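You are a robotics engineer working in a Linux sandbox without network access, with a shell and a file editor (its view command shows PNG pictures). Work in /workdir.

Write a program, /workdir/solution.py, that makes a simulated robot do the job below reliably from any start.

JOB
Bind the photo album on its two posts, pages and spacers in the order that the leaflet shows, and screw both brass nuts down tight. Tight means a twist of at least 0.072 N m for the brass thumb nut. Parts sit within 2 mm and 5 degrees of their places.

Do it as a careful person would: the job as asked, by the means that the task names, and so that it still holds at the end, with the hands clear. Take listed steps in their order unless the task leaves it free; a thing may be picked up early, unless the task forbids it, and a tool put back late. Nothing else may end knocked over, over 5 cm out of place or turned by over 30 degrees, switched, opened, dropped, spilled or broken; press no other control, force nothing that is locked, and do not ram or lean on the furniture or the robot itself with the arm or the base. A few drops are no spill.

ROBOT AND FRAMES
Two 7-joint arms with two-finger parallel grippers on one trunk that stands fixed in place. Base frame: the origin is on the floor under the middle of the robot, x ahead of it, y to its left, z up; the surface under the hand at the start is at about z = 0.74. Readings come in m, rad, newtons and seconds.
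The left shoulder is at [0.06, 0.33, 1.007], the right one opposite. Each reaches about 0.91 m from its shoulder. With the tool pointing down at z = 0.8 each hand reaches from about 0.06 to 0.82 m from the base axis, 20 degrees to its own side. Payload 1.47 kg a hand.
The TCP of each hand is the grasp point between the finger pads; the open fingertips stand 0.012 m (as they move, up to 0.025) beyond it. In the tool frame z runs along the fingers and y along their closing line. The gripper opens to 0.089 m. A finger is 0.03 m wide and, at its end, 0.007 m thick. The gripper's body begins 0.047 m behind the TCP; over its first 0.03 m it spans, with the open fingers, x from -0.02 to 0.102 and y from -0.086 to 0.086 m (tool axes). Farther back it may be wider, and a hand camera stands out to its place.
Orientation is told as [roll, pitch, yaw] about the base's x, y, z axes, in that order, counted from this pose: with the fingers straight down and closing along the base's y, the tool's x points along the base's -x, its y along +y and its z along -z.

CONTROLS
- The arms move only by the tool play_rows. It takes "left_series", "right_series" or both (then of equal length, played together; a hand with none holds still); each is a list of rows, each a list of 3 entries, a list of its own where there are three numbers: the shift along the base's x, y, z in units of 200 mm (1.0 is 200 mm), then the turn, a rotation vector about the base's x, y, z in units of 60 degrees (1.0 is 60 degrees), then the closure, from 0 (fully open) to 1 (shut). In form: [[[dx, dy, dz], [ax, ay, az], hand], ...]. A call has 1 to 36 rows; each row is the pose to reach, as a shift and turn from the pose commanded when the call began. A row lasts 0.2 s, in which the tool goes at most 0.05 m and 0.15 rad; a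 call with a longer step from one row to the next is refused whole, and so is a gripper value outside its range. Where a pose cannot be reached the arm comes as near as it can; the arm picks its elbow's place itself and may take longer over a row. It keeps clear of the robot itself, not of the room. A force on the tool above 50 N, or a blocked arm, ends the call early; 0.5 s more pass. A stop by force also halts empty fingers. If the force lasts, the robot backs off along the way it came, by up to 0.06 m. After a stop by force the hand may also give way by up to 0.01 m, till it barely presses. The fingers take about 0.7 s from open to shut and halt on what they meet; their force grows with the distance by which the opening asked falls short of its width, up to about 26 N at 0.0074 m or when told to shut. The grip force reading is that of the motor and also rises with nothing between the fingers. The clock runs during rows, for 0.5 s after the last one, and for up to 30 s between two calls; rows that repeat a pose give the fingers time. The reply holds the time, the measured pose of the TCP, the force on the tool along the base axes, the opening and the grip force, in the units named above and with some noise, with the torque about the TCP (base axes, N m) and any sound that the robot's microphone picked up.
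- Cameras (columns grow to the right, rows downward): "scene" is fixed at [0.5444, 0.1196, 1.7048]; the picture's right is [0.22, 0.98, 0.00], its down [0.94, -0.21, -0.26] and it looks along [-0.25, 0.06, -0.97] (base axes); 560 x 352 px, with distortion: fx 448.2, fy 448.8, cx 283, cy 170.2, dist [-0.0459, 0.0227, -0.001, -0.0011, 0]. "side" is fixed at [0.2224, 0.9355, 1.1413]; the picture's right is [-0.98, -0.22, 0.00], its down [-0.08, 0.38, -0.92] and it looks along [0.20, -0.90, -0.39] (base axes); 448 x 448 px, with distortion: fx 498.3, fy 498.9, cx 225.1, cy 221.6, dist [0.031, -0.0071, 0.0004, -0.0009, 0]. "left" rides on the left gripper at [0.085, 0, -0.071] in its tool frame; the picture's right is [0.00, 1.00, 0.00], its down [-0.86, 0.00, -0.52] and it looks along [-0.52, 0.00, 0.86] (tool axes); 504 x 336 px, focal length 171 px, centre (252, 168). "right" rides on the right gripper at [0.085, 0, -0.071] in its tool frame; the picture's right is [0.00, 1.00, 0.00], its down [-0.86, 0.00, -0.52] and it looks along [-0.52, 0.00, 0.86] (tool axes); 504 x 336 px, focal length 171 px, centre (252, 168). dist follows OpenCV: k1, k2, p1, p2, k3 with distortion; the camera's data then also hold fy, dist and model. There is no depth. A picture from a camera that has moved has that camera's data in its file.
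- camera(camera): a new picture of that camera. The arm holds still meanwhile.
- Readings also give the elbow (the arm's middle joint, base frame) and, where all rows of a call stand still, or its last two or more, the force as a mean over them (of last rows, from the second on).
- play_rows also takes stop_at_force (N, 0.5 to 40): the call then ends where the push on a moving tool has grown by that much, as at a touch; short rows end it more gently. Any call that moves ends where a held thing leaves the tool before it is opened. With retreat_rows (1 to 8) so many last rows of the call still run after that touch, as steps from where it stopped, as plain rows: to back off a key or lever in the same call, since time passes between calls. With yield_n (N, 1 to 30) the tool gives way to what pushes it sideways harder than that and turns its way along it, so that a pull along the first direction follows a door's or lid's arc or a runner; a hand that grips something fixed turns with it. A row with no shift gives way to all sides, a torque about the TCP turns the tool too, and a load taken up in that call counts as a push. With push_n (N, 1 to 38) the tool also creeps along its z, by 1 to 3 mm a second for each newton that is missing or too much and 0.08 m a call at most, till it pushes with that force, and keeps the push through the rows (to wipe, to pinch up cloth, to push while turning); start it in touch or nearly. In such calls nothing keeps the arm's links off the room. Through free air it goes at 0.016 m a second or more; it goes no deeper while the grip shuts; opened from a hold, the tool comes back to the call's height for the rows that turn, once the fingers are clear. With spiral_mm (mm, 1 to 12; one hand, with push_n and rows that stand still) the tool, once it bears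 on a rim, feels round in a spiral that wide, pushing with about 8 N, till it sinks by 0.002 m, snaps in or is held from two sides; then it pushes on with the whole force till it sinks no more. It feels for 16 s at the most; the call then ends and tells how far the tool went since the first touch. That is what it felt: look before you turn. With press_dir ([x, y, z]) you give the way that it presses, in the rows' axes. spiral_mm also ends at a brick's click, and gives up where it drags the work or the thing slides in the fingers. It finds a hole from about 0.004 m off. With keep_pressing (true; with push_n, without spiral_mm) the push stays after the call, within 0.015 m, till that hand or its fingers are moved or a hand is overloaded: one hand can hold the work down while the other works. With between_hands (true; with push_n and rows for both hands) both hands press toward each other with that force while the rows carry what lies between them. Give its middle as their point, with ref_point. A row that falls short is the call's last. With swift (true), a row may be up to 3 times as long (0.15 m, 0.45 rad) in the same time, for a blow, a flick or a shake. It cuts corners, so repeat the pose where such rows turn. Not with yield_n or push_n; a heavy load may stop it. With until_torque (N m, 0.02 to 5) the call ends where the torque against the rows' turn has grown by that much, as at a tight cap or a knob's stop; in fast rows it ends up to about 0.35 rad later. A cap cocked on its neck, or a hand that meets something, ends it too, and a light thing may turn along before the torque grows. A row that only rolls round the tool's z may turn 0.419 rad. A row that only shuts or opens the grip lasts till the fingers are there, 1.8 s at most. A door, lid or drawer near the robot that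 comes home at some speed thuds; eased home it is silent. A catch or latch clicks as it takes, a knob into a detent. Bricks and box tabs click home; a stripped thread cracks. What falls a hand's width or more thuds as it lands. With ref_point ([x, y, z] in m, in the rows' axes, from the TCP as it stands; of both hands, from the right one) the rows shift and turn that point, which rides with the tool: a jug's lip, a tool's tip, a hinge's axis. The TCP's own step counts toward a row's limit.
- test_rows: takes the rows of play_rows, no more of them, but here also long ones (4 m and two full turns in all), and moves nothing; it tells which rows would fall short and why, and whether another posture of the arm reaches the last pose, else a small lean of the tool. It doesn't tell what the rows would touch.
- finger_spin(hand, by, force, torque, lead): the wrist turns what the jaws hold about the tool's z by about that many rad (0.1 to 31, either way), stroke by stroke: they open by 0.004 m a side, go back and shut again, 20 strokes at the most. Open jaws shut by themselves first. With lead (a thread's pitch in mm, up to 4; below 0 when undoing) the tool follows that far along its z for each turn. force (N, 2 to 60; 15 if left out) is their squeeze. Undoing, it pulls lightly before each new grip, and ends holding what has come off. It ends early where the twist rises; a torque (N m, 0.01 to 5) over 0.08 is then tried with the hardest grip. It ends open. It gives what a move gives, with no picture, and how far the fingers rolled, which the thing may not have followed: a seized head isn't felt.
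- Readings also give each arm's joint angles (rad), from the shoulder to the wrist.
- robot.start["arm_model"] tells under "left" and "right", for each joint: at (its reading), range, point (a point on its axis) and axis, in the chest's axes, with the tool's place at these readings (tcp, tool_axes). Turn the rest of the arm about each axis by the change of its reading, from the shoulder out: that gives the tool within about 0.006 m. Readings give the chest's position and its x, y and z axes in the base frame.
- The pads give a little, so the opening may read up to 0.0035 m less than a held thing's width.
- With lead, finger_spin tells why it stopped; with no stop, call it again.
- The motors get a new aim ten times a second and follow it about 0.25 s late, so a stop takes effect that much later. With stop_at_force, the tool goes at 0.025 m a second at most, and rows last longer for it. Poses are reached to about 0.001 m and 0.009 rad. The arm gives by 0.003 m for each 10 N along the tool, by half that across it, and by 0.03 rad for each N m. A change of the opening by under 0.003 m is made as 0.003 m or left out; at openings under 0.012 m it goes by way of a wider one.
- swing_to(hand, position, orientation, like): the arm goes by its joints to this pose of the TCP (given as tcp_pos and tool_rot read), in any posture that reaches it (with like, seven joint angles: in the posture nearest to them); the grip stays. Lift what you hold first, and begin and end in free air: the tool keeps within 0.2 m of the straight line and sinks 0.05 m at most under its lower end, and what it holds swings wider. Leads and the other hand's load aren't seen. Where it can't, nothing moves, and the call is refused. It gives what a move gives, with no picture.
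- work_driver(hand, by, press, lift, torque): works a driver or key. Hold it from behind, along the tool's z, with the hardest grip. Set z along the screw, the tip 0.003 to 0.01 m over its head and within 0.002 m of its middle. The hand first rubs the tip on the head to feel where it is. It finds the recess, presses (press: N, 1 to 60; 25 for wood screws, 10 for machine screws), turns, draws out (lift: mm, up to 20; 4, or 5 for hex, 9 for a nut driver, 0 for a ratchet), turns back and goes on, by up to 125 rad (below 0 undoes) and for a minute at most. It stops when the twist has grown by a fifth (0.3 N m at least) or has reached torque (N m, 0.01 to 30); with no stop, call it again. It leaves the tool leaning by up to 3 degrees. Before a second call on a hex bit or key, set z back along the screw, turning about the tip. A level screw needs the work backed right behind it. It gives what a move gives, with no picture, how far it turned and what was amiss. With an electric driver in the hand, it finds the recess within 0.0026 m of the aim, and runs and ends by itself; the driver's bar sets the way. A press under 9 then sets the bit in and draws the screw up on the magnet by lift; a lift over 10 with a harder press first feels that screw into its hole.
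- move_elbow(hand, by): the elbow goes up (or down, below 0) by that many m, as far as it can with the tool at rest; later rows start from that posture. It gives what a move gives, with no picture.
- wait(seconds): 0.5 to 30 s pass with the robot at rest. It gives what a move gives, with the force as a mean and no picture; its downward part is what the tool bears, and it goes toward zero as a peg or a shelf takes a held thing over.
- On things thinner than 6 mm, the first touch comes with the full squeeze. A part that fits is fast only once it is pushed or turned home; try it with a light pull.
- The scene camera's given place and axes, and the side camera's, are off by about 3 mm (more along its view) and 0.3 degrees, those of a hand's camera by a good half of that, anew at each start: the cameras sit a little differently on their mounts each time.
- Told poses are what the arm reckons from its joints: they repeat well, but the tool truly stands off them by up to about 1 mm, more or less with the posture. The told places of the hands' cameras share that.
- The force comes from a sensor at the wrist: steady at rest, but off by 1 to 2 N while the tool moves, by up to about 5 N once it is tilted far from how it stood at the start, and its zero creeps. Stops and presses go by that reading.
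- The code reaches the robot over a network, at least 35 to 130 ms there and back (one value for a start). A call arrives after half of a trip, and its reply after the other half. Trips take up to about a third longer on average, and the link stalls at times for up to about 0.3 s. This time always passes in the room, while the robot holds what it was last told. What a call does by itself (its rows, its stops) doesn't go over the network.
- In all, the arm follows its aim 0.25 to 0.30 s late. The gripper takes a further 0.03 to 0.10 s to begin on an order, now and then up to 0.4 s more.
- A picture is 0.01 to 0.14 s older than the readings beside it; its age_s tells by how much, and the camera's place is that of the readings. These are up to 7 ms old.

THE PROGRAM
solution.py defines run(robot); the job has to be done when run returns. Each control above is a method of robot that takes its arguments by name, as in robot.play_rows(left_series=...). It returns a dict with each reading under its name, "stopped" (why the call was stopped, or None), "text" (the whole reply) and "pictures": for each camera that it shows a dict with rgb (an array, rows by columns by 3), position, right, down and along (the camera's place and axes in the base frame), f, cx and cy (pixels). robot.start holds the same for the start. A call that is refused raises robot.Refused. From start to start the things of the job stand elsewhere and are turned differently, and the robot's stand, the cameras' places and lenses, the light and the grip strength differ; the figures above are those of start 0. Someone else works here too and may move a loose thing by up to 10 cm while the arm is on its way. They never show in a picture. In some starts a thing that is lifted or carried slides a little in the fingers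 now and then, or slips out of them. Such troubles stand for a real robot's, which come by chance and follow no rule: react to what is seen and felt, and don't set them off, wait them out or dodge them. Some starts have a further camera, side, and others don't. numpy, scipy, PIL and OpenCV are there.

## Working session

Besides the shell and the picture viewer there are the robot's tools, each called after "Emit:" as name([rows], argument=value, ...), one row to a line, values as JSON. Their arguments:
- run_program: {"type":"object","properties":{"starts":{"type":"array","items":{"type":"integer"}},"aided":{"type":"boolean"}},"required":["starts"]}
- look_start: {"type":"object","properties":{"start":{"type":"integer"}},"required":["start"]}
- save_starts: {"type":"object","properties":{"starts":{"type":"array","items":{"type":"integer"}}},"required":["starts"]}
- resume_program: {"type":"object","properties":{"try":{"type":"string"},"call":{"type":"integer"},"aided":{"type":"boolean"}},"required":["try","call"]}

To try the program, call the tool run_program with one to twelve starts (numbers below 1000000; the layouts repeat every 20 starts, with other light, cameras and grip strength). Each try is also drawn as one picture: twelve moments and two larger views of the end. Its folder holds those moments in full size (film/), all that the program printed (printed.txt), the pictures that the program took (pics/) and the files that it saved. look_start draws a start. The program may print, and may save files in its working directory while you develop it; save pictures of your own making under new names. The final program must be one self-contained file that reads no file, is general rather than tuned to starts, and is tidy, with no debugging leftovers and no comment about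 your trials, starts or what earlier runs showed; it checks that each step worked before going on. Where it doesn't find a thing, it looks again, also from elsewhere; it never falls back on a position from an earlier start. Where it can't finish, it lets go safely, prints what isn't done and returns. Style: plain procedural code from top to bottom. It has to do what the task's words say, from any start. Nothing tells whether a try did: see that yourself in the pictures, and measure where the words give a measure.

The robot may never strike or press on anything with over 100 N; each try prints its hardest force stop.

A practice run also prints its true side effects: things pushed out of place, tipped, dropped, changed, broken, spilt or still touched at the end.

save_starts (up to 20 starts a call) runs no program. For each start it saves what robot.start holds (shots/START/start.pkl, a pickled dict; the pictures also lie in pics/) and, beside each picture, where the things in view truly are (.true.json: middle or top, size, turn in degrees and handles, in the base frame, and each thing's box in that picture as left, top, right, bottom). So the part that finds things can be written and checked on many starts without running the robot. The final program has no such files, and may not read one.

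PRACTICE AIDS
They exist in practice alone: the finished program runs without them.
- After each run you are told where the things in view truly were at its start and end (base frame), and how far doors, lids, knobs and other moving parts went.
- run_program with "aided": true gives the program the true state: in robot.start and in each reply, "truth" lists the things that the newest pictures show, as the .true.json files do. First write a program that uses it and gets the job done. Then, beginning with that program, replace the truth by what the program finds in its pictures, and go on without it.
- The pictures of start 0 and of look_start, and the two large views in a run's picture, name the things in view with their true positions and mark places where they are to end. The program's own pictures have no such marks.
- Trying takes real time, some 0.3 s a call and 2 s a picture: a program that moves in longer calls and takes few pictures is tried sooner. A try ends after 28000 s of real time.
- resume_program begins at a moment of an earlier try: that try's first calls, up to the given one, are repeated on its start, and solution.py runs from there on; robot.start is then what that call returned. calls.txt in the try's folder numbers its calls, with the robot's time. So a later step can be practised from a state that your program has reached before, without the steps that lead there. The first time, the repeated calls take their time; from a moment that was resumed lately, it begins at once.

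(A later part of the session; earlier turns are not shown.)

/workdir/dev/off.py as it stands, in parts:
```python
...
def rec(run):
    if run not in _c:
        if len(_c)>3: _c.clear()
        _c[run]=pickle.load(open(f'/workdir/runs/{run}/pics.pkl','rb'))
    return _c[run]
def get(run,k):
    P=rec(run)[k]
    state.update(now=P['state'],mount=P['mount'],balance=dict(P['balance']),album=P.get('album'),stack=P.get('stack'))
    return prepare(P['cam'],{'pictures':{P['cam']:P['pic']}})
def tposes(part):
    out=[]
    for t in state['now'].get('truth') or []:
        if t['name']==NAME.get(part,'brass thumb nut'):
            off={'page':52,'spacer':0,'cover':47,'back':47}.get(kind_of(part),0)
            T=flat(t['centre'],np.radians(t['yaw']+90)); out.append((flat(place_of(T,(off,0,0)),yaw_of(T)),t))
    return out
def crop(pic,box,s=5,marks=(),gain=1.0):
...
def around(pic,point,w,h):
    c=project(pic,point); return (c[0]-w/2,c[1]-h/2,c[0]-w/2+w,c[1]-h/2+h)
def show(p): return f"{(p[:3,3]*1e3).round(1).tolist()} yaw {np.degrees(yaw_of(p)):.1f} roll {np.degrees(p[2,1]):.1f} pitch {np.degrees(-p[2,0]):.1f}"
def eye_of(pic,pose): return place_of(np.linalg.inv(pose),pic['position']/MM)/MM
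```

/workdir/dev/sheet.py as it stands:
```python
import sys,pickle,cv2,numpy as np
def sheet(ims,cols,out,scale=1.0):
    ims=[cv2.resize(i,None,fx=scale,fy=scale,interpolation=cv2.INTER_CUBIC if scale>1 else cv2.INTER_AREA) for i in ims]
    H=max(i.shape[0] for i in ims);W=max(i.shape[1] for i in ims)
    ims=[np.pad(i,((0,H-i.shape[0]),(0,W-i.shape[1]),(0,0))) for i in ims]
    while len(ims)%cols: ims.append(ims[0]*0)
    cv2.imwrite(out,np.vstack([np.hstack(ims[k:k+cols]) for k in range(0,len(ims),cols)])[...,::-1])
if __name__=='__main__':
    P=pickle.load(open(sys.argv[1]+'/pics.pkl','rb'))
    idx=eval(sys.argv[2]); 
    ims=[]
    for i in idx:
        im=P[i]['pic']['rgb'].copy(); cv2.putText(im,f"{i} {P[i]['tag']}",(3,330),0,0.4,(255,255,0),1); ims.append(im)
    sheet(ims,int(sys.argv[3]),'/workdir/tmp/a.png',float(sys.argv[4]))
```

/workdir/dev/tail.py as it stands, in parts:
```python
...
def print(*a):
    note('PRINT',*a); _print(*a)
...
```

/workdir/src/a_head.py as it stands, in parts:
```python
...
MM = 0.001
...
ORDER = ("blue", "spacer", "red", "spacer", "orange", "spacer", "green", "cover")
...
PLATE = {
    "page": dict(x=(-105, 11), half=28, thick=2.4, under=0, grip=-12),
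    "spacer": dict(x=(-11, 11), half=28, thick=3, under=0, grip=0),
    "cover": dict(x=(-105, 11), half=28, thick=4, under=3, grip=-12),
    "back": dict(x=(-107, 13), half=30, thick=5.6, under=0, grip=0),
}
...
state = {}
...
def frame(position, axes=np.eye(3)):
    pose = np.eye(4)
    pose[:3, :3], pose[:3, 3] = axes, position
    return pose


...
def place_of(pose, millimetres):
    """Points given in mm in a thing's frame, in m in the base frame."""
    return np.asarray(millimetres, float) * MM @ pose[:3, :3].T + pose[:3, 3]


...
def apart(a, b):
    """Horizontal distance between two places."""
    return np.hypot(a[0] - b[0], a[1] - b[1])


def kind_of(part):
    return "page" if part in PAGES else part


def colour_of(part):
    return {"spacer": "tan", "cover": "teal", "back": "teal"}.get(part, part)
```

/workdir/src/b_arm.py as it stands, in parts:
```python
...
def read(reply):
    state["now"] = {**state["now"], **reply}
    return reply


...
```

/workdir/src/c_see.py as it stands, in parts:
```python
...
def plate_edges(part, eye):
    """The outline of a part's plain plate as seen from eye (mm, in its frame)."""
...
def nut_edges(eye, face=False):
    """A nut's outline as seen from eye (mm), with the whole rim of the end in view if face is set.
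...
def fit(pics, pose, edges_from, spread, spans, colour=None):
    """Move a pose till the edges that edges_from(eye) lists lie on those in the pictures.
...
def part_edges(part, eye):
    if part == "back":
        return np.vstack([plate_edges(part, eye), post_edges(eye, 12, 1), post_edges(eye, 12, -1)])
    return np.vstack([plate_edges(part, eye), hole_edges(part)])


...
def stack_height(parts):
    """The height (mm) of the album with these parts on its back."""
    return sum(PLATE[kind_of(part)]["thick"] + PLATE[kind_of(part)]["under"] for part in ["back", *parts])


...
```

```bash
cd /workdir; n=$(grep -n "loose_nuts" runs/022_start0/log.txt | head -1 | cut -d: -f1); tail -n +$n runs/022_start0/log.txt | grep -v "camera\|move<travel\|rise<" | cut -c1-260 | head -120; grep "seated\|fit_album" runs/022_start0/log.txt | cut -c1-220 | head -30
```

```text
# loose_nuts [] -> ([0.3, -0.0595, 0.75], [0.483, 0.0995, 0.75])
241 t314.4 play_rows move<examine_nut<locate_nut<fetch_nut<add_nut  R p[300.5, -46.6, 809.9] r[-0.002, 0.004, 1.842] F[0.1, -0.1, -0.3] T[0.03, 0.03, 0.01] w88.4 g0.0 j3=0.20 j7=2.17 E[-0.2, 0.1, -0.1]
243 t319.1 play_rows move<examine_nut<locate_nut<fetch_nut<add_nut  R p[300.9, -56.7, 810.2] r[-0.002, 0.004, -1.845] F[0.2, -0.1, -0.4] T[0.04, 0.03, 0.01] w88.4 g0.0 j3=0.14 j7=-0.46 E[0.2, -0.4, 0.2]
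# fit_nut [] -> ([303.8, -53.1, 753.9] yaw 0.0 lean 0.0, 0.7101) | true [304.0, -53.0, 754.0] yaw -56.0 lean 0.0 tilt 0
# hole_depth [] -> 0.0124
# hole_depth [] -> -0.03237
# hole_depth [] -> -0.03531
# examine_nut ['right'] -> ([303.8, -53.1, 753.9] yaw -0.0 lean 0.0, (pic, pic, pic)) | true [304.0, -53.0, 754.0] yaw -56.0 lean 0.0 tilt 0
245 t322.6 play_rows move<grasp<pick_nut<fetch_nut<add_nut  R p[303.6, -52.6, 809.6] r[0.002, -0.005, -3.14] F[0.0, -0.5, -0.3] T[0.08, 0.01, 0.01] w23.1 g0.1 j3=0.20 j7=0.83 E[-0.2, 0.5, -0.5]
246 t323.8 play_rows move<grasp<pick_nut<fetch_nut<add_nut  R p[303.9, -53.0, 792.4] r[0.002, -0.005, -3.138] F[0.1, 0.0, -0.4] T[0.02, 0.02, 0.01] w23.1 g0.0 j3=0.20 j7=0.85 E[0.1, 0.1, 0.3]
247 t326.4 play_rows move<lower<grasp<pick_nut<fetch_nut<add_nut {'stop_at_force': 3.0} R p[304.2, -52.7, 775.6] r[0.002, -0.005, -3.138] F[0.0, 0.0, -0.2] T[0.02, 0.0, 0.0] w23.1 g0.1 j3=0.20 j7=0.86 E[0.3, 0.3, 0.5]
248 t327.8 play_rows set_gap<grasp<pick_nut<fetch_nut<add_nut  R p[304.3, -52.7, 775.6] r[0.002, -0.005, -3.138] F[0.1, -0.1, -0.1] T[0.04, 0.01, 0.0] w17.2 g0.0 j3=0.20 j7=0.86 E[0.3, 0.2, 0.4]
249 t329.2 play_rows set_gap<grasp<pick_nut<fetch_nut<add_nut  R p[304.2, -52.7, 775.6] r[0.002, -0.005, -3.138] F[-0.3, -0.2, -0.2] T[0.05, -0.04, 0.0] w14.7 g20.2 j3=0.20 j7=0.86 E[0.2, 0.2, 0.4]
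# grasp ['right'] -> None
# pick_nut ['right'] -> [-0.3, 0.3, 21.7] yaw -179.8 lean 0.3 | true [304.0, -53.0, 755.0] yaw -57.0 lean 0.0 tilt 0
251 t332.8 play_rows move<park<make_room<carry<put_on_post<add_nut  L p[399.9, 500.6, 909.8] r[0.002, 0.002, 3.14] F[0.1, 0.2, 0.8] T[-0.02, 0.0, 0.01] w88.9 g0.1 j3=-0.34 j7=-0.39 E[-0.1, 0.6, -0.2]
252 t335.8 play_rows move<carry<put_on_post<add_nut  R p[321.1, 202.3, 817.3] r[-0.004, 0.002, 2.773] F[-0.2, -0.4, -0.2] T[0.08, -0.02, 0.01] w14.7 g20.2 j3=0.15 j7=1.55 E[-0.4, -0.3, 0.1]
# fit_held_nut [] -> ([-1.6, -0.2, 21.7] yaw -180.0 lean 0.0, 0.6444) | true [321.0, 202.0, 796.0] yaw -78.0 lean 0.0 tilt 1
# fit_album [] -> ([354.4, 190.1, 740.0] yaw -21.0 lean 0.0, 0.9394) | true [354.9, 190.2, 760.0] yaw -21.0 lean 0.0 tilt 0
254 t337.5 play_rows move<put_on_post<add_nut  R p[362.5, 206.0, 813.6] r[-0.004, 0.002, 2.773] F[-0.3, -0.3, -0.3] T[0.05, -0.03, 0.01] w14.7 g19.7 j3=0.14 j7=1.49 E[0.2, -0.1, -0.7]
255 t339.9 play_rows move<lower<put_on_post<add_nut {'stop_at_force': 3.0} R p[362.8, 206.3, 807.4] r[-0.004, 0.002, 2.773] F[-0.2, -0.3, 0.3] T[0.06, -0.02, 0.01] w14.7 g20.5 j3=0.14 j7=1.49 STOP:stopped in row 9 (right hand): the force on the tool changed by
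# depth 0.8790875623561121
257 t342.3 play_rows move<put_on_post<add_nut  R p[362.7, 205.6, 814.8] r[-0.004, 0.002, 2.773] F[-0.1, -0.3, -0.2] T[0.06, 0.0, 0.0] w14.7 g20.7 j3=0.14 j7=1.49 E[-0.4, -0.2, 0.5]
258 t344.7 play_rows move<lower<put_on_post<add_nut {'stop_at_force': 3.0} R p[363.1, 206.0, 807.5] r[0.005, 0.003, 2.773] F[-0.2, -0.6, 0.1] T[0.09, -0.02, 0.02] w14.7 g20.5 j3=0.14 j7=1.49 STOP:stopped in row 9 (right hand): the force on the tool changed by 
# depth 0.7790875374379445
260 t347.1 play_rows move<put_on_post<add_nut  R p[361.1, 206.0, 814.7] r[0.005, 0.003, 2.773] F[0.1, -0.3, -0.7] T[0.05, 0.02, 0.01] w14.7 g20.9 j3=0.14 j7=1.49 E[-0.3, -0.4, 0.4]
261 t350.1 play_rows move<lower<put_on_post<add_nut {'stop_at_force': 3.0} R p[361.4, 206.5, 804.1] r[-0.004, 0.002, 2.774] F[-0.1, -0.2, 0.0] T[0.04, -0.02, 0.03] w14.7 g20.6 j3=0.14 j7=1.49 STOP:stopped in row 12 (right hand): the force on the tool changed b
# depth 4.17908758727426
# put_on_post [] -> None
262 t418.5 finger_spin spin<screw_down<add_nut {'by': 31, 'force': 15, 'lead': np.float64(0.8), 'torque': 0.11} R p[361.6, 206.3, 801.3] r[0.01, 0.0, 1.031] F[-0.3, -0.2, -0.3] T[0.05, -0.05, 0.01] w24.0 g0.0 j3=-0.26 j7=3.03
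      > fingers rolled: 20.595
      > strokes: 8
# spin 20.595 False 20.595
263 t474.4 finger_spin spin<screw_down<add_nut {'by': 14, 'force': 15, 'lead': np.float64(0.8), 'torque': 0.11} R p[361.4, 205.1, 799.8] r[-0.005, -0.017, 2.74] F[-0.1, -0.5, -0.4] T[0.09, -0.01, 0.01] w23.5 g0.2 j3=0.06 j7=1.47
      > fingers rolled: 13.998
      > strokes: 6
# spin 13.998 False 34.592999999999996
264 t490.2 finger_spin spin<screw_down<add_nut {'by': 3, 'force': 15, 'lead': np.float64(0.8), 'torque': 0.11} R p[361.7, 204.6, 799.8] r[0.012, -0.016, 1.825] F[-0.1, -0.5, -0.4] T[0.09, 0.0, 0.01] w23.1 g0.0 j3=-0.11 j7=2.30
      > fingers rolled: 3.002
      > strokes: 3
# spin 3.002 False 37.595
265 t503.4 finger_spin spin<screw_down<add_nut {'by': 3, 'force': 15, 'lead': np.float64(0.8), 'torque': 0.11} R p[362.4, 204.9, 799.5] r[0.012, 0.0, 1.096] F[0.0, -0.3, -0.3] T[0.05, 0.01, 0.0] w23.5 g0.1 j3=-0.26 j7=2.96 STOP:the twist at the wrist rose to t
      > fingers rolled: 0.489
      > strokes: 2
# spin 0.489 True 38.083999999999996
266 t504.8 play_rows set_gap<let_go<add_nut  R p[362.4, 204.8, 799.5] r[0.012, 0.0, 1.096] F[0.0, -0.4, -0.4] T[0.08, 0.01, 0.0] w33.7 g0.1 j3=-0.26 j7=2.96 E[0.0, -0.1, 0.0]
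# fit_album [] -> ([352.5, 185.6, 739.9] yaw -23.4 lean 0.0, 0.7418) | true [352.3, 185.6, 760.0] yaw -23.0 lean 0.0 tilt 0
275 t516.5 play_rows move<examine_nut<locate_nut<fetch_nut<add_nut  R p[484.9, 103.2, 809.8] r[0.0, 0.002, 1.841] F[0.1, -0.6, -0.5] T[0.1, 0.02, 0.01] w88.4 g0.2 j3=-0.18 j7=2.01 E[-0.3, -0.1, -0.2]
277 t521.2 play_rows move<examine_nut<locate_nut<fetch_nut<add_nut  R p[485.2, 93.9, 809.9] r[0.002, 0.0, -1.84] F[-0.3, -0.3, -0.2] T[0.07, -0.04, 0.01] w88.4 g0.0 j3=0.32 j7=-0.37 E[0.0, 0.2, -0.1]
# fit_nut [] -> ([484.2, 98.9, 746.4] yaw 0.0 lean 0.0, 0.6304) | true [484.0, 99.0, 746.0] yaw -60.0 lean 0.0 tilt 0
# hole_depth [] -> -0.003045
# hole_depth [] -> -0.1676
# hole_depth [] -> -0.009254
# examine_nut ['right'] -> ([484.2, 98.9, 746.4] yaw -0.0 lean 0.0, (pic, pic, pic)) | true [484.0, 99.0, 746.0] yaw -60.0 lean 0.0 tilt 0
279 t526.6 play_rows move<grasp<pick_nut<fetch_nut<add_nut  R p[484.0, 106.0, 810.0] r[-0.001, -0.002, 1.705] F[-0.5, -0.7, -0.4] T[0.09, -0.05, 0.01] w23.1 g0.0 j3=-0.19 j7=2.14 E[-0.3, -0.3, 0.0]
280 t527.6 play_rows move<grasp<pick_nut<fetch_nut<add_nut  R p[484.3, 106.9, 810.6] r[-0.002, -0.003, 1.571] F[-0.1, -0.5, -0.3] T[0.1, -0.01, 0.01] w23.1 g0.0 j3=-0.22 j7=2.27 E[0.1, 0.0, 0.6]
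281 t528.8 play_rows move<grasp<pick_nut<fetch_nut<add_nut  R p[483.9, 107.3, 784.9] r[-0.002, -0.003, 1.572] F[-0.2, -0.2, -0.4] T[0.05, -0.03, 0.01] w23.1 g0.0 j3=-0.21 j7=2.26 E[-0.3, 0.4, 0.3]
282 t531.4 play_rows move<lower<grasp<pick_nut<fetch_nut<add_nut {'stop_at_force': 3.0} R p[483.9, 107.0, 767.7] r[-0.002, -0.003, 1.572] F[-0.1, -0.4, -0.5] T[0.08, 0.0, 0.0] w23.1 g0.0 j3=-0.20 j7=2.26 E[-0.2, -0.0, 0.1]
283 t532.8 play_rows set_gap<grasp<pick_nut<fetch_nut<add_nut  R p[483.9, 107.1, 767.8] r[-0.002, -0.003, 1.572] F[0.1, -0.2, -0.2] T[0.05, 0.03, 0.0] w17.2 g0.2 j3=-0.20 j7=2.26 E[-0.1, 0.1, 0.2]
284 t534.1 play_rows set_gap<grasp<pick_nut<fetch_nut<add_nut  R p[483.9, 107.0, 767.7] r[-0.002, -0.003, 1.572] F[-0.2, -0.5, -0.1] T[0.09, -0.03, 0.0] w14.7 g18.7 j3=-0.20 j7=2.26 E[-0.1, -0.0, 0.1]
# grasp ['right'] -> None
# pick_nut ['right'] -> [8.2, -0.3, 21.3] yaw 90.1 lean 0.2 | true [360.0, 201.0, 778.0] yaw -94.0 lean 0.0 tilt 0
286 t539.5 swing_to swing<set_nut_down<fetch_nut<add_nut  R p[304.0, -15.7, 875.2] r[0.004, -0.005, 3.14] F[0.0, -0.1, -1.0] T[0.03, 0.01, 0.01] w14.7 g18.2 j3=-0.03 j7=0.91
287 t541.5 play_rows move<set_nut_down<fetch_nut<add_nut  R p[304.2, -15.1, 789.4] r[0.0, 0.002, 3.138] F[-0.3, -0.3, -0.2] T[0.08, -0.02, 0.0] w14.7 g18.0 j3=-0.01 j7=0.92 E[-0.5, 0.1, -0.6]
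288 t544.4 play_rows move<lower<set_nut_down<fetch_nut<add_nut {'stop_at_force': 2} R p[304.3, -15.0, 775.4] r[0.0, 0.002, 3.138] F[-0.5, -0.5, -0.3] T[0.09, -0.05, 0.0] w14.7 g18.5 j3=-0.01 j7=0.92 STOP:stopped in row 12 (right hand): the force on the tool ch
289 t545.4 play_rows move<set_nut_down<fetch_nut<add_nut  R p[305.1, -15.1, 777.4] r[0.0, 0.002, 3.138] F[0.0, -0.3, -0.5] T[0.07, 0.01, 0.0] w14.7 g18.4 j3=-0.01 j7=0.91 E[0.4, 0.1, 0.5]
290 t546.8 play_rows set_gap<set_nut_down<fetch_nut<add_nut  R p[305.0, -15.1, 777.4] r[0.0, 0.002, 3.138] F[-0.3, -0.6, -0.3] T[0.1, -0.03, 0.01] w18.7 g0.1 j3=-0.01 j7=0.92 E[0.3, 0.1, 0.5]
291 t548.2 play_rows set_gap<set_nut_down<fetch_nut<add_nut  R p[305.0, -15.1, 777.4] r[0.0, 0.002, 3.138] F[-0.1, -0.4, -0.6] T[0.07, -0.01, 0.0] w31.9 g0.0 j3=-0.01 j7=0.92 E[0.3, 0.1, 0.5]
293 t551.8 swing_to swing<set_nut_down<fetch_nut<add_nut  R p[304.5, -15.7, 874.4] r[0.0, 0.002, 3.138] F[-0.1, -0.3, -0.4] T[0.06, -0.01, 0.0] w31.9 g0.0 j3=0.00 j7=0.92
297 t556.9 play_rows move<examine_nut<locate_nut<fetch_nut<add_nut  R p[310.5, -9.9, 809.9] r[0.0, -0.002, 1.843] F[-0.2, -0.3, -0.3] T[0.07, -0.02, 0.0] w88.9 g0.1 j3=-0.01 j7=2.20 E[0.3, -0.1, -0.1]
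299 t561.6 play_rows move<examine_nut<locate_nut<fetch_nut<add_nut  R p[310.2, -19.4, 810.2] r[0.001, 0.0, -1.838] F[-0.2, -0.2, -0.3] T[0.05, -0.03, 0.0] w88.9 g0.1 j3=0.13 j7=-0.40 E[-0.0, 0.0, 0.2]
# fit_nut [] -> ([313.8, -14.9, 753.0] yaw -180.0 lean 0.0, 0.7926) | true [314.0, -15.0, 754.0] yaw 31.0 lean 0.0 tilt 0
# hole_depth [] -> 0.02629
# hole_depth [] -> -0.005427
# hole_depth [] -> -0.02097
# examine_nut ['right'] -> ([313.8, -14.9, 753.0] yaw -0.0 lean 0.0, (pic, pic, pic)) | true [314.0, -15.0, 754.0] yaw 31.0 lean 0.0 tilt 0
301 t565.1 play_rows move<grasp<pick_nut<fetch_nut<add_nut  R p[313.6, -14.2, 809.7] r[0.002, -0.002, -3.136] F[-0.2, -0.4, -0.2] T[0.08, -0.01, 0.0] w23.5 g0.2 j3=0.10 j7=0.90 E[-0.2, 0.7, -0.4]
302 t566.3 play_rows move<grasp<pick_nut<fetch_nut<add_nut  R p[313.7, -15.1, 791.3] r[0.0, -0.002, 3.138] F[-0.1, -0.5, -0.2] T[0.09, -0.01, 0.02] w23.5 g0.1 j3=0.10 j7=0.91 E[-0.1, -0.2, 0.1]
303 t568.9 play_rows move<lower<grasp<pick_nut<fetch_nut<add_nut {'stop_at_force': 3.0} R p[313.8, -14.6, 774.4] r[0.0, -0.002, 3.138] F[-0.2, -0.4, -0.2] T[0.07, -0.03, 0.01] w23.5 g0.0 j3=0.10 j7=0.92 E[0.1, 0.4, 0.2]
304 t570.3 play_rows set_gap<grasp<pick_nut<fetch_nut<add_nut  R p[313.8, -14.6, 774.5] r[0.0, -0.002, 3.138] F[-0.1, -0.5, -0.4] T[0.1, -0.01, 0.01] w17.6 g0.0 j3=0.10 j7=0.92 E[0.0, 0.2, 0.2]
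305 t571.7 play_rows set_gap<grasp<pick_nut<fetch_nut<add_nut  R p[313.9, -14.5, 774.5] r[0.0, -0.002, 3.138] F[-0.2, -0.2, -0.1] T[0.06, -0.03, 0.01] w14.7 g16.9 j3=0.10 j7=0.92 E[0.1, 0.3, 0.2]
# grasp ['right'] -> None
# pick_nut ['right'] -> [-0.1, 0.4, 21.5] yaw 179.8 lean 0.1 | true [313.0, -15.0, 755.0] yaw 30.0 lean 0.0 tilt 1
307 t576.1 play_rows move<carry<put_on_post<add_nut  R p[320.5, 199.2, 816.9] r[-0.002, 0.0, 2.739] F[-0.3, -0.2, -0.2] T[0.04, -0.05, 0.0] w14.7 g17.6 j3=0.04 j7=1.53 E[-0.2, -0.7, 0.0]
# fit_held_nut [] -> ([-1.6, -0.2, 21.5] yaw 180.0 lean 0.0, 0.5556) | true [320.0, 199.0, 797.0] yaw 7.0 lean 0.0 tilt 1
# fit_album [] -> ([352.6, 185.7, 740.0] yaw -23.3 lean 0.0, 0.7692) | true [352.3, 185.6, 760.0] yaw -23.0 lean 0.0 tilt 0
309 t577.8 play_rows move<put_on_post<add_nut  R p[347.2, 168.1, 814.2] r[-0.002, 0.0, 2.739] F[-0.1, -0.2, -0.6] T[0.05, 0.0, 0.01] w14.7 g17.8 j3=0.03 j7=1.46 E[0.4, -0.2, 0.2]
310 t580.3 play_rows move<lower<put_on_post<add_nut {'stop_at_force': 3.0} R p[346.7, 168.8, 806.2] r[0.0, 0.0, 2.739] F[-0.9, -0.5, 0.4] T[0.04, -0.02, 0.01] w14.7 g17.3 j3=0.03 j7=1.46 STOP:stopped in row 10 (right hand): the force on the tool changed by as 
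# depth 1.8375100988621327
312 t582.7 play_rows move<put_on_post<add_nut  R p[347.7, 168.2, 813.6] r[-0.002, 0.0, 2.73] F[0.0, -0.3, -0.6] T[0.05, 0.0, -0.01] w14.7 g16.9 j3=0.03 j7=1.47 E[0.0, 0.2, -0.4]
313 t584.9 play_rows move<lower<put_on_post<add_nut {'stop_at_force': 3.0} R p[348.0, 168.4, 806.6] r[0.0, 0.0, 2.73] F[-0.3, -0.6, 0.1] T[0.06, -0.03, 0.0] w14.7 g17.8 j3=0.03 j7=1.47 STOP:stopped in row 8 (right hand): the force on the tool changed by as muc
# depth 1.4375100725502241
315 t587.3 play_rows move<put_on_post<add_nut  R p[345.6, 168.5, 814.4] r[-0.002, 0.0, 2.738] F[-0.3, -0.2, -0.6] T[0.04, -0.03, 0.0] w14.7 g17.9 j3=0.03 j7=1.47 E[-0.4, -0.2, 0.4]
316 t590.1 play_rows move<lower<put_on_post<add_nut {'stop_at_force': 3.0} R p[346.2, 168.9, 803.3] r[0.0, 0.0, 2.738] F[0.1, -0.3, -0.1] T[0.06, 0.04, 0.01] w14.7 g18.1 j3=0.03 j7=1.47 STOP:stopped in row 11 (right hand): the force on the tool changed by as m
# depth 4.737510125174099
# put_on_post [] -> None
317 t659.3 finger_spin spin<screw_down<add_nut {'by': 31, 'force': 15, 'lead': np.float64(0.8), 'torque': 0.11} R p[344.3, 167.7, 801.1] r[0.01, 0.007, 0.97] F[-0.2, -0.3, 0.1] T[0.07, -0.02, 0.0] w23.5 g0.1 j3=-0.32 j7=3.06
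      > fingers rolled: 20.595
      > strokes: 8
# spin 20.595 False 20.595
318 t716.0 finger_spin spin<screw_down<add_nut {'by': 14, 'force': 15, 'lead': np.float64(0.8), 'torque': 0.11} R p[344.7, 166.6, 800.2] r[0.004, -0.017, 2.669] F[0.1, -0.6, 0.0] T[0.1, 0.03, 0.0] w23.5 g0.0 j3=0.04 j7=1.52
      > fingers rolled: 13.998
      > strokes: 6
# spin 13.998 False 34.592999999999996
319 t731.3 finger_spin spin<screw_down<add_nut {'by': 3, 'force': 15, 'lead': np.float64(0.8), 'torque': 0.11} R p[345.2, 166.8, 800.1] r[0.012, -0.009, 1.758] F[0.0, -0.5, -0.1] T[0.08, 0.01, 0.0] w23.1 g0.0 j3=-0.18 j7=2.33
      > fingers rolled: 3.002
      > strokes: 3
# spin 3.002 False 37.595
320 t743.2 finger_spin spin<screw_down<add_nut {'by': 3, 'force': 15, 'lead': np.float64(0.8), 'torque': 0.11} R p[344.9, 166.6, 799.9] r[0.012, -0.002, 1.309] F[0.0, -0.5, -0.1] T[0.09, 0.02, 0.0] w24.0 g0.1 j3=-0.26 j7=2.74 STOP:the twist at the wrist rose t
      > fingers rolled: 0.192
      > strokes: 2
# spin 0.192 True 37.787
321 t744.6 play_rows set_gap<let_go<add_nut  R p[344.9, 166.6, 799.9] r[0.012, -0.002, 1.309] F[0.0, -0.5, 0.1] T[0.09, 0.03, 0.0] w34.1 g0.1 j3=-0.26 j7=2.74 E[0.0, 0.0, 0.0]
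# fit_album [] -> ([351.8, 183.2, 740.0] yaw -23.4 lean 0.0, 0.7229) | true [351.9, 182.9, 760.0] yaw -24.0 lean 0.0 tilt 0
327 t753.6 play_rows move<park  R p[399.6, -300.4, 909.8] r[0.002, -0.002, 3.138] F[-0.1, -0.4, 0.1] T[0.08, 0.0, 0.0] w88.9 g0.1 j3=-0.48 j7=0.28 E[-0.4, -0.4, -0.2]
# fit_album [] -> ([354.9, 190.3, 739.9] yaw -20.3 lean 0.0, 0.8788) | true [355.2, 190.9, 760.0] yaw -20.0 lean 0.0 tilt 0
54 t77.1 play_rows move<travel<is_seated<add_part  L p[346.1, 193.9, 830.5] r[0.0, 0.0, 2.786] F[0.0, 0.1, 0.1] T[-0.02, 0.0, 0.0] w88.9 g0.0 j3=-0.09 j7=0.12 E[0.6, 0.1, 0.5]
55 t77.1 camera look<is_seated<add_part {'camera': 'left'} PIC12
56 t78.3 play_rows move<travel<is_seated<add_part  L p[303.4, 209.7, 829.6] r[0.0, 0.002, 2.786] F[0.2, 0.1, 0.2] T[-0.02, 0.03, 0.0] w88.9 g0.0 j3=-0.07 j7=0.14 E[0.1, 0.3, -0.4]
57 t78.3 camera look<is_seated<add_part {'camera': 'left'} PIC13
# seated blue [1.9, -0.8, 3.7] yaw -0.0 lean 1.2 1.0 [np.float32(1.0), np.float32(0.61759615)]
# is_seated ['left', 'blue'] -> False
# PRINT blue NOT seated
# fit_album [] -> ([355.0, 190.0, 740.1] yaw -20.4 lean 0.0, 0.9091) | true [355.2, 190.9, 760.0] yaw -20.0 lean 0.0 tilt 0
76 t103.0 play_rows move<travel<is_seated<add_part  L p[345.7, 193.0, 829.7] r[-0.004, -0.002, 2.784] F[0.2, 0.1, 0.2] T[-0.02, 0.03, 0.0] w88.9 g0.1 j3=0.00 j7=0.09 E[0.1, -0.5, -0.3]
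77 t103.0 camera look<is_seated<add_part {'camera': 'left'} PIC18
78 t104.2 play_rows move<travel<is_seated<add_part  L p[304.2, 209.5, 829.8] r[-0.004, 0.0, 2.784] F[0.3, 0.1, 0.2] T[-0.01, 0.04, 0.01] w88.9 g0.0 j3=0.01 j7=0.10 E[0.8, 0.3, -0.2]
79 t104.2 camera look<is_seated<add_part {'camera': 'left'} PIC19
# seated spacer [-3.1, 3.8, 1.4] yaw -0.9 lean 0.2 0.25862068965517243 [np.float32(1.0), np.float32(0.7270057)]
# is_seated ['left', 'spacer'] -> False
# PRINT spacer NOT seated
# fit_album [] -> ([355.0, 189.6, 739.9] yaw -20.3 lean 0.0, 0.7273) | true [355.2, 190.9, 760.0] yaw -20.0 lean 0.0 tilt 0
# fit_album [] -> ([354.4, 189.8, 739.9] yaw -20.9 lean 0.0, 0.8182) | true [353.9, 190.2, 760.0] yaw -21.0 lean 0.0 tilt 0
110 t148.2 play_rows move<travel<is_seated<add_part  L p[345.1, 192.7, 830.4] r[0.002, 0.0, 2.777] F[0.1, 0.3, 0.0] T[-0.04, 0.02, 0.01] w88.9 g0.1 j3=0.04 j7=0.07 E[0.0, -0.7, 0.4]
111 t148.2 camera look<is_seated<add_part {'camera': 'left'} PIC25
112 t149.5 play_rows move<travel<is_seated<add_part  L p[302.6, 210.2, 829.3] r[0.002, 0.0, 2.777] F[0.2, 0.1, 0.0] T[-0.01, 0.03, 0.01] w88.9 g0.1 j3=0.04 j7=0.07 E[-0.4, 0.8, -0.7]
113 t149.5 camera look<is_seated<add_part {'camera': 'left'} PIC26
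# seated red [1.3, -0.5, 1.8] yaw -0.2 lean 0.9 0.9021739130434783 [np.float32(1.0), np.float32(0.7855229)]
# is_seated ['left', 'red'] -> True
# fit_album [] -> ([354.3, 189.8, 740.0] yaw -21.1 lean 0.0, 0.8636) | true [353.9, 190.2, 760.0] yaw -21.0 lean 0.0 tilt 0
132 t176.2 play_rows move<travel<is_seated<add_part  L p[344.8, 193.2, 829.7] r[0.002, 0.003, 2.777] F[0.2, 0.0, 0.1] T[0.0, 0.03, 0.01] w88.9 g0.1 j3=0.10 j7=0.04 E[-0.2, -0.2, -0.3]
133 t176.2 camera look<is_seated<add_part {'camera': 'left'} PIC31
134 t177.3 play_rows move<travel<is_seated<add_part  L p[303.0, 210.3, 829.5] r[0.001, -0.002, 2.768] F[0.2, 0.0, 0.0] T[-0.01, 0.04, 0.0] w88.9 g0.0 j3=0.10 j7=0.03 E[-0.0, 0.6, -0.5]
135 t177.3 camera look<is_seated<add_part {'camera': 'left'} PIC32
# seated spacer [1.2, -0.3, 1.5] yaw -1.1 lean 2.2 0.6724137931034483 [np.float32(1.0), np.float32(0.7335637)]
```

```bash
cd /workdir; n=$(grep -n "loose_nuts" runs/022_start4/log.txt | head -1 | cut -d: -f1); tail -n +$n runs/022_start4/log.txt | cut -c1-260 | head -50
```

```text
# loose_nuts [] -> ([0.4035, -0.1195, 0.75], [0.4755, -0.0745, 0.75])
237 t316.6 play_rows move<travel<examine_nut<locate_nut<fetch_nut<add_nut  R p[398.7, -119.2, 824.7] r[0.003, 0.0, -3.142] F[-0.3, 0.3, 0.0] T[-0.03, -0.03, -0.01] w88.4 g0.1 j3=-0.04 j7=0.56 E[0.2, 0.3, -0.3]
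238 t317.6 play_rows move<travel<examine_nut<locate_nut<fetch_nut<add_nut  R p[398.2, -119.4, 809.7] r[0.003, 0.0, -3.142] F[-0.5, 0.1, 0.4] T[-0.01, -0.07, -0.01] w88.4 g0.1 j3=-0.04 j7=0.56 E[-0.3, 0.1, -0.3]
239 t317.6 camera look<examine_nut<locate_nut<fetch_nut<add_nut {'camera': 'right'} PIC58
240 t320.4 play_rows move<examine_nut<locate_nut<fetch_nut<add_nut  R p[402.4, -117.4, 809.7] r[0.0, 0.002, 1.842] F[-0.4, 0.3, 0.2] T[-0.03, -0.05, -0.01] w88.4 g0.0 j3=-0.07 j7=1.85 E[-0.3, -0.2, -0.3]
241 t320.4 camera look<examine_nut<locate_nut<fetch_nut<add_nut {'camera': 'right'} PIC59
242 t325.1 play_rows move<examine_nut<locate_nut<fetch_nut<add_nut  R p[403.5, -126.3, 810.1] r[-0.002, 0.002, -1.841] F[-0.4, 0.2, 0.0] T[-0.01, -0.06, -0.01] w88.4 g0.0 j3=0.04 j7=-0.77 E[0.8, 0.5, 0.1]
243 t325.1 camera look<examine_nut<locate_nut<fetch_nut<add_nut {'camera': 'right'} PIC60
# fit_nut [] -> ([402.3, -121.5, 746.4] yaw 179.9 lean 90.0, 0.6811) | true [403.0, -121.0, 747.0] yaw 9.0 lean 0.0 tilt 87
244 t328.5 play_rows move<examine_nut<locate_nut<fetch_nut<add_nut  R p[397.3, -121.1, 808.1] r[0.002, 0.0, 3.14] F[-0.7, 0.0, 0.4] T[0.0, -0.1, 0.0] w88.4 g0.0 j3=0.03 j7=0.56 E[-0.0, 0.4, 0.1]
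245 t328.5 camera look<examine_nut<locate_nut<fetch_nut<add_nut {'camera': 'right'} PIC61
# hole_depth [] -> 0.01401
246 t333.1 play_rows move<examine_nut<locate_nut<fetch_nut<add_nut  R p[405.7, -121.4, 808.0] r[-0.005, 0.0, -0.412] F[-0.6, 0.0, 0.2] T[0.0, -0.07, -0.01] w88.4 g0.1 j3=0.15 j7=-2.17 E[-0.3, 0.1, -0.0]
247 t334.5 play_rows move<examine_nut<locate_nut<fetch_nut<add_nut  R p[407.4, -121.6, 808.2] r[-0.003, -0.002, -0.005] F[-0.6, 0.3, 0.3] T[-0.04, -0.09, 0.0] w88.4 g0.0 j3=0.17 j7=-2.57 E[0.1, -0.1, 0.2]
248 t334.5 camera look<examine_nut<locate_nut<fetch_nut<add_nut {'camera': 'right'} PIC62
# hole_depth [] -> -0.02699
# examine_nut ['right'] -> ([402.3, -121.5, 746.4] yaw 179.9 lean 90.0, (pic, pic, pic, pic, pic)) | true [375.0, -61.0, 747.0] yaw -83.0 lean 0.0 tilt 87
249 t336.1 play_rows move<grasp<pick_nut<fetch_nut<add_nut  R p[393.4, -121.6, 808.2] r[-0.004, -0.001, -0.002] F[-0.5, -0.1, 0.2] T[0.02, -0.06, -0.01] w23.1 g0.0 j3=0.18 j7=-2.57 E[0.1, -0.1, 0.2]
250 t337.2 play_rows move<grasp<pick_nut<fetch_nut<add_nut  R p[392.9, -121.8, 783.7] r[0.002, 0.002, -0.002] F[-0.1, -0.1, 0.5] T[0.02, -0.01, -0.01] w23.1 g0.2 j3=0.18 j7=-2.56 E[-0.4, -0.3, -0.4]
251 t339.9 play_rows move<lower<grasp<pick_nut<fetch_nut<add_nut {'stop_at_force': 3.0} R p[393.2, -121.8, 767.1] r[0.002, 0.002, -0.002] F[-0.5, 0.0, 0.4] T[0.01, -0.07, 0.0] w23.1 g0.1 j3=0.08 j7=-2.57 E[0.0, -0.2, 0.0]
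252 t341.2 play_rows set_gap<grasp<pick_nut<fetch_nut<add_nut  R p[393.2, -121.8, 767.1] r[0.002, 0.002, -0.002] F[-0.4, -0.2, 0.5] T[0.03, -0.06, 0.0] w17.2 g0.1 j3=0.08 j7=-2.57 E[0.0, -0.1, 0.0]
253 t342.6 play_rows set_gap<grasp<pick_nut<fetch_nut<add_nut  R p[393.2, -121.8, 767.1] r[0.002, 0.002, -0.002] F[-0.6, 0.1, 0.5] T[-0.02, -0.08, 0.0] w6.8 g0.0 j3=0.08 j7=-2.57 E[0.0, -0.1, 0.0]
# grasp ['right'] FAILED the fingers missed what they were to take
# pick_nut ['right'] FAILED the fingers missed what they were to take
Traceback (most recent call last):
  File "solution.py", line 1259, in run
    try: _run(_Proxy(robot))
         ~~~~^^^^^^^^^^^^^^^
  File "solution.py", line 1173, in run
    for side in (1,-1): add_nut(side)
                        ~~~~~~~^^^^^^
  File "solution.py", line 1143, in add_nut
    hold = fetch_nut()
  File "solution.py", line 1064, in fetch_nut
    hold = pick_nut(hand, nut, pics)
  File "solution.py", line 1243, in wrapped
    try: r=fn(*a,**k)
           ~~^^^^^^^^
  File "solution.py", line 1034, in pick_nut
    grasp(hand, goal, width, 9, spare=8)
    ~~~~~^^^^^^^^^^^^^^^^^^^^^^^^^^^^^^^
  File "solution.py", line 1243, in wrapped
    try: r=fn(*a,**k)
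           ~~^^^^^^^^
  File "solution.py", line 320, in grasp
    raise Failed("the fingers missed what they were to take")
<run_path>.Failed: the fingers missed what they were to take
```

View /workdir/runs/022_start0/film.png

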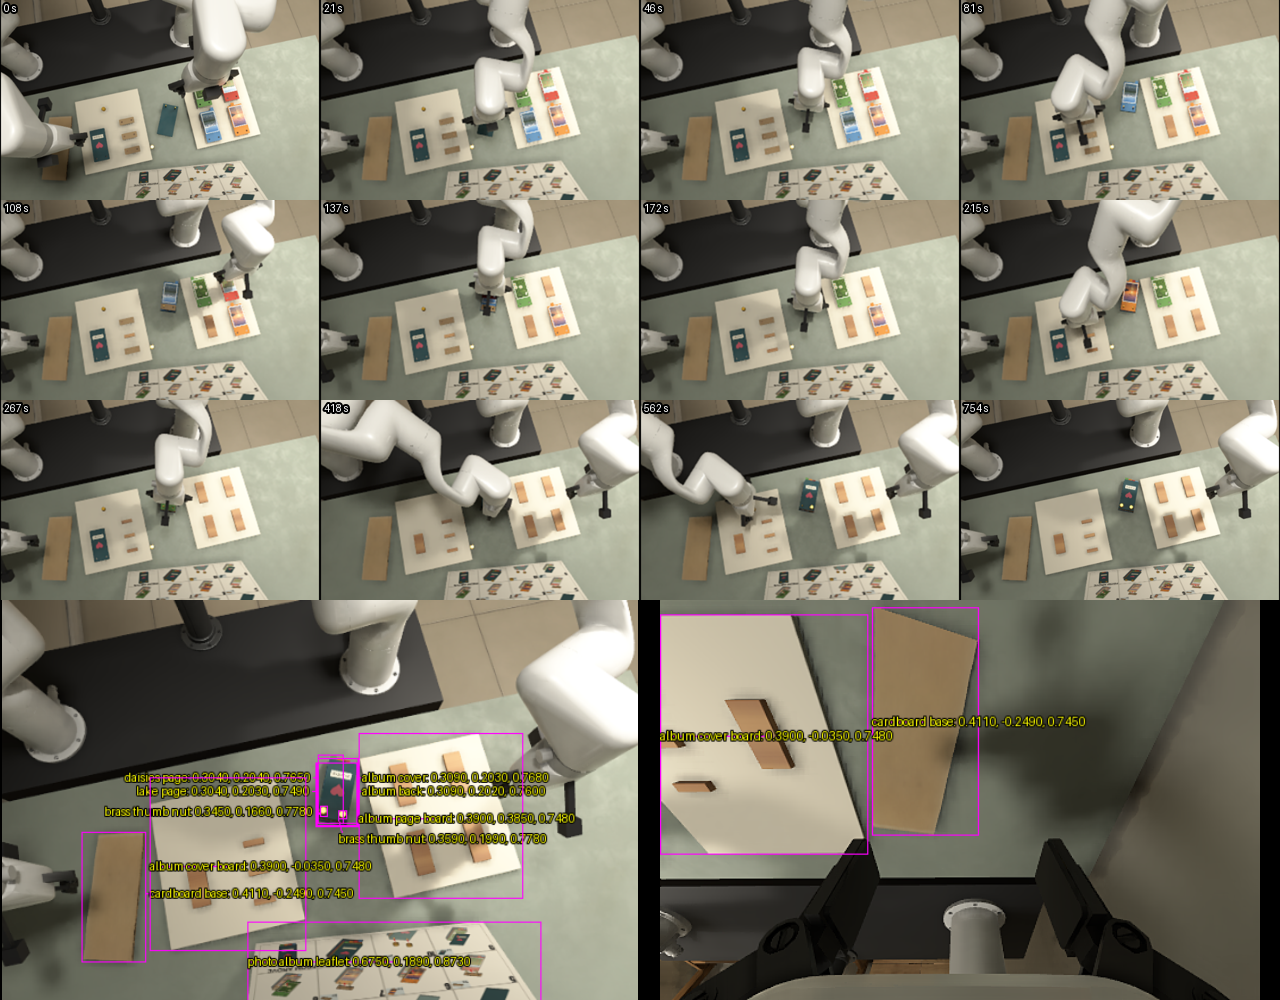

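```bash
cd /workdir; grep "put_on_post" runs/022_start0/log.txt | grep PIC | cut -c1-100; cat > tmp/h1.py <<'E'
exec(open('/workdir/dev/off.py').read())
ims=[]
run='022_start0'
for k,P in enumerate(rec(run)):
    if 'put_on_post' in P['tag']:
        pic=get(run,k)
        hold=frame([-0.3e-3,0,21.6e-3],np.diag([1.,-1,-1])); T=pic['tool']@hold
        e=nut_edges(eye_of(pic,T),True); box=around(pic,T[:3,3],40,40)
        ims+=[crop(pic,box,10,[],1.6),crop(pic,box,10,[(place_of(T,e[:,:3]),(255,0,0))],1.6),crop(pic,around(pic,T[:3,3]+[0.02,0,0],133,133),3,[],1.6)]
sheet(ims,3,'tmp/a.png')
E
python3 tmp/h1.py
```

```text
253 t335.8 camera look<put_on_post<add_nut {'camera': 'right'} PIC63
308 t576.1 camera look<put_on_post<add_nut {'camera': 'right'} PIC72
```

View /workdir/tmp/a.png

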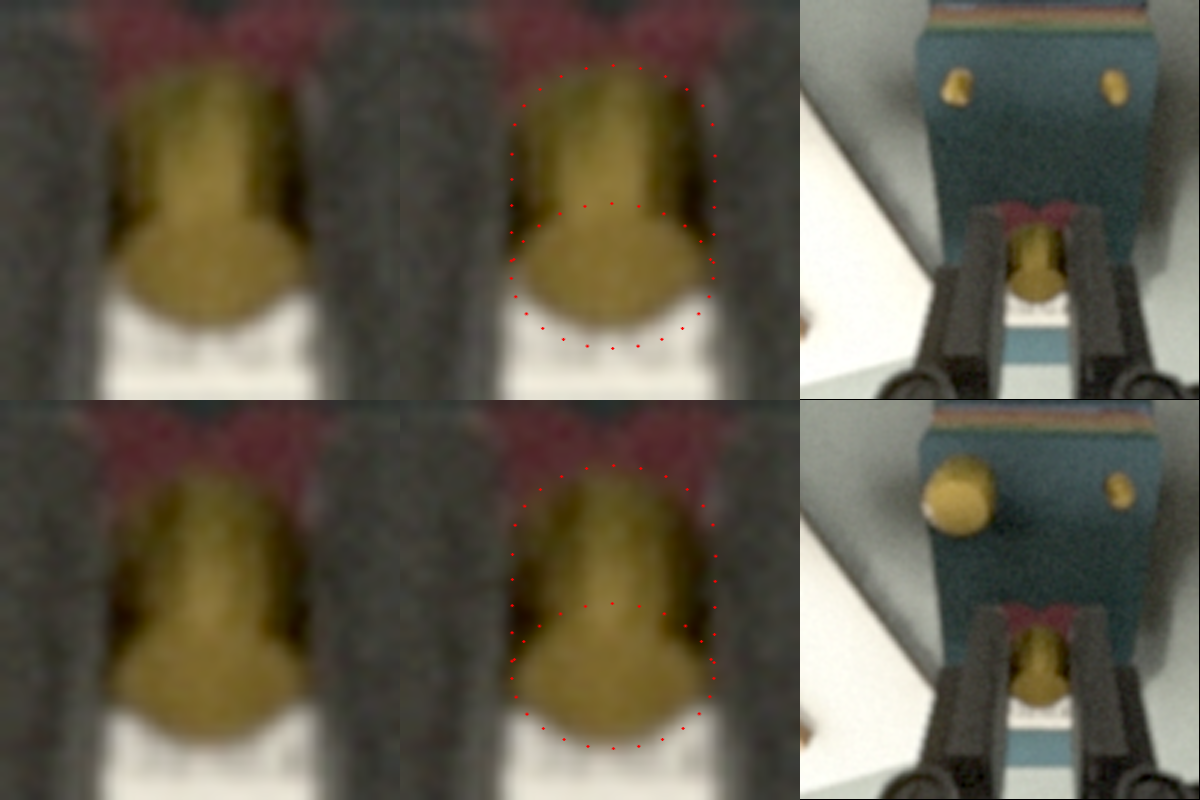

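```bash
cd /workdir; cat > tmp/s1.py <<'E'
exec(open('/workdir/dev/off.py').read())
ims=[]
for run in ('022_start0','022_start4'):
  ks=[k for k,P in enumerate(rec(run)) if 'is_seated' in P['tag']]
  for a,b in zip(ks[::2],ks[1::2]):
    pics=[get(run,a),get(run,b)]; part=ORDER[len(state['stack'])]
    seat = state["album"] @ frame([0, 0, (stack_height(state["stack"]) + PLATE[kind_of(part)]["under"]) * MM])
    T,t=max([q for q in tposes(part) if apart(q[0][:3,3],seat[:3,3])<0.01],key=lambda q:q[0][2,3])
    pose, share = fit(pics, seat, lambda eye: plate_edges(part, eye), (2, 2, 3, 2, 2, 3), (5, 3, 2), colour_of(part))
    p2, s2 = fit(pics, seat, lambda eye: part_edges(part, eye), (0.6, 0.6, 1.5, 1, 1, 1.5), (2.5, 1.5,1.5))
    p3, s3 = fit(pics, seat, lambda eye: plate_edges(part, eye), (0.7, 0.7, 3, 2, 2, 2), (5, 3, 2), colour_of(part))
    I=np.linalg.inv(seat)
    print(run[4:],part,'seat z %.1f'%(seat[2,3]*1e3),t['foot_top_z'],t['tilt'],'|',show(I@pose),'%.2f'%share,'|',((I@p2)[:3,3]*1e3).round(1),'%.2f'%s2,'|',((I@p3)[:3,3]*1e3).round(1),'%.2f'%s3)
    if run=='022_start0' and len(ims)<8:
        for p in pics:
            e=plate_edges(part,eye_of(p,seat)); ims.append(crop(p,around(p,seat[:3,3],120,90),3,[(place_of(seat,e[:,:3]),(255,0,0))],1.4))
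sheet(ims,4,'tmp/a.png')
E
python3 tmp/s1.py
```

```text
start0 blue seat z 745.5 [0.746, 0.751] 0 | [1.9, -0.8, 3.7] yaw -0.0 roll -0.3 pitch 1.1 1.00 | [ 0.6 -0.7  1.2] 0.94 | [ 1.8 -0.7  3.4] 1.00
start0 spacer seat z 748.1 [0.772, 0.775] 0 | [-3.1, 3.8, 1.4] yaw -0.9 roll 0.1 pitch -0.1 0.26 | [ 0.5  0.1 -0.6] 0.52 | [-1.3  1.9  9.6] 0.28
start0 red seat z 750.9 [0.751, 0.757] 0 | [1.3, -0.5, 1.8] yaw -0.2 roll 0.1 pitch 0.9 0.90 | [ 0.6 -0.2  2.6] 0.93 | [ 1.2 -0.5  1.6] 0.89
start0 spacer seat z 753.4 [0.754, 0.757] 0 | [1.2, -0.3, 1.5] yaw -1.1 roll -0.5 pitch -2.1 0.67 | [ 0.4 -0.6  0.7] 0.80 | [ 1.1 -0.3  1.1] 0.68
start0 orange seat z 756.3 [0.757, 0.762] 0 | [1.0, -0.5, 0.7] yaw -0.5 roll -0.2 pitch 1.2 0.65 | [ 0.3 -0.3  1.5] 0.91 | [ 0.9 -0.4  0.5] 0.65
start0 spacer seat z 758.9 [0.759, 0.762] 0 | [1.0, -0.8, 1.3] yaw -1.2 roll 0.0 pitch -1.7 0.81 | [ 0.5 -0.5  0.8] 0.85 | [ 0.8 -0.7  0.9] 0.78
start0 green seat z 761.7 [0.762, 0.768] 0 | [0.2, -0.9, 2.3] yaw -0.1 roll -0.1 pitch 0.7 0.93 | [-0.1 -0.4  0.8] 0.84 | [ 0.2 -0.8  2.3] 0.92
start0 cover seat z 767.2 [0.765, 0.772] 0 | [-1.3, 0.2, -1.3] yaw -0.3 roll 0.6 pitch -0.8 0.58 | [ 0.1  0.3 -0.3] 0.82 | [-1.1  0.2 -0.7] 0.58
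start4 blue seat z 745.5 [0.746, 0.751] 0 | [0.9, 0.3, 3.0] yaw 0.2 roll 0.1 pitch 1.4 1.00 | [-0.4  0.3  1. ] 0.96 | [0.8 0.2 2.8] 1.00
start4 spacer seat z 748.0 [0.748, 0.751] 0 | [1.0, 1.9, -0.5] yaw -0.0 roll 0.7 pitch -1.8 0.78 | [1.  1.8 0.4] 0.67 | [ 0.8  1.7 -0.9] 0.75
start4 red seat z 751.0 [0.751, 0.757] 0 | [1.1, -0.7, 2.4] yaw -0.2 roll -0.2 pitch 0.5 0.99 | [ 0.3 -0.2  2.2] 0.94 | [ 1.1 -0.6  2.2] 0.97
start4 spacer seat z 753.4 [0.754, 0.757] 0 | [0.7, 0.2, 0.5] yaw 0.1 roll -0.1 pitch -1.6 0.79 | [0.1 0.2 0.5] 0.93 | [0.7 0.2 0.3] 0.80
start4 orange seat z 756.4 [0.757, 0.762] 0 | [1.6, -1.1, -0.4] yaw -0.3 roll -0.0 pitch 2.0 0.87 | [ 0.8 -0.9  0.7] 0.94 | [ 1.4 -1.  -1.1] 0.86
start4 spacer seat z 758.8 [0.759, 0.762] 0 | [0.7, -0.5, 1.3] yaw -1.5 roll 1.0 pitch -1.8 0.83 | [ 0.3 -0.3  0.4] 0.85 | [ 0.6 -0.4  1. ] 0.82
start4 green seat z 761.7 [0.762, 0.768] 0 | [0.3, -0.7, 2.4] yaw -0.1 roll -0.0 pitch 0.4 0.90 | [-0.1 -0.4  0.9] 0.82 | [ 0.2 -0.6  2.3] 0.90
start4 cover seat z 767.2 [0.765, 0.772] 0 | [-1.2, -0.4, -0.9] yaw -0.2 roll -1.3 pitch -1.4 0.58 | [-0.5 -0.3 -0.6] 0.92 | [-1.1 -0.3 -0.7] 0.58
```

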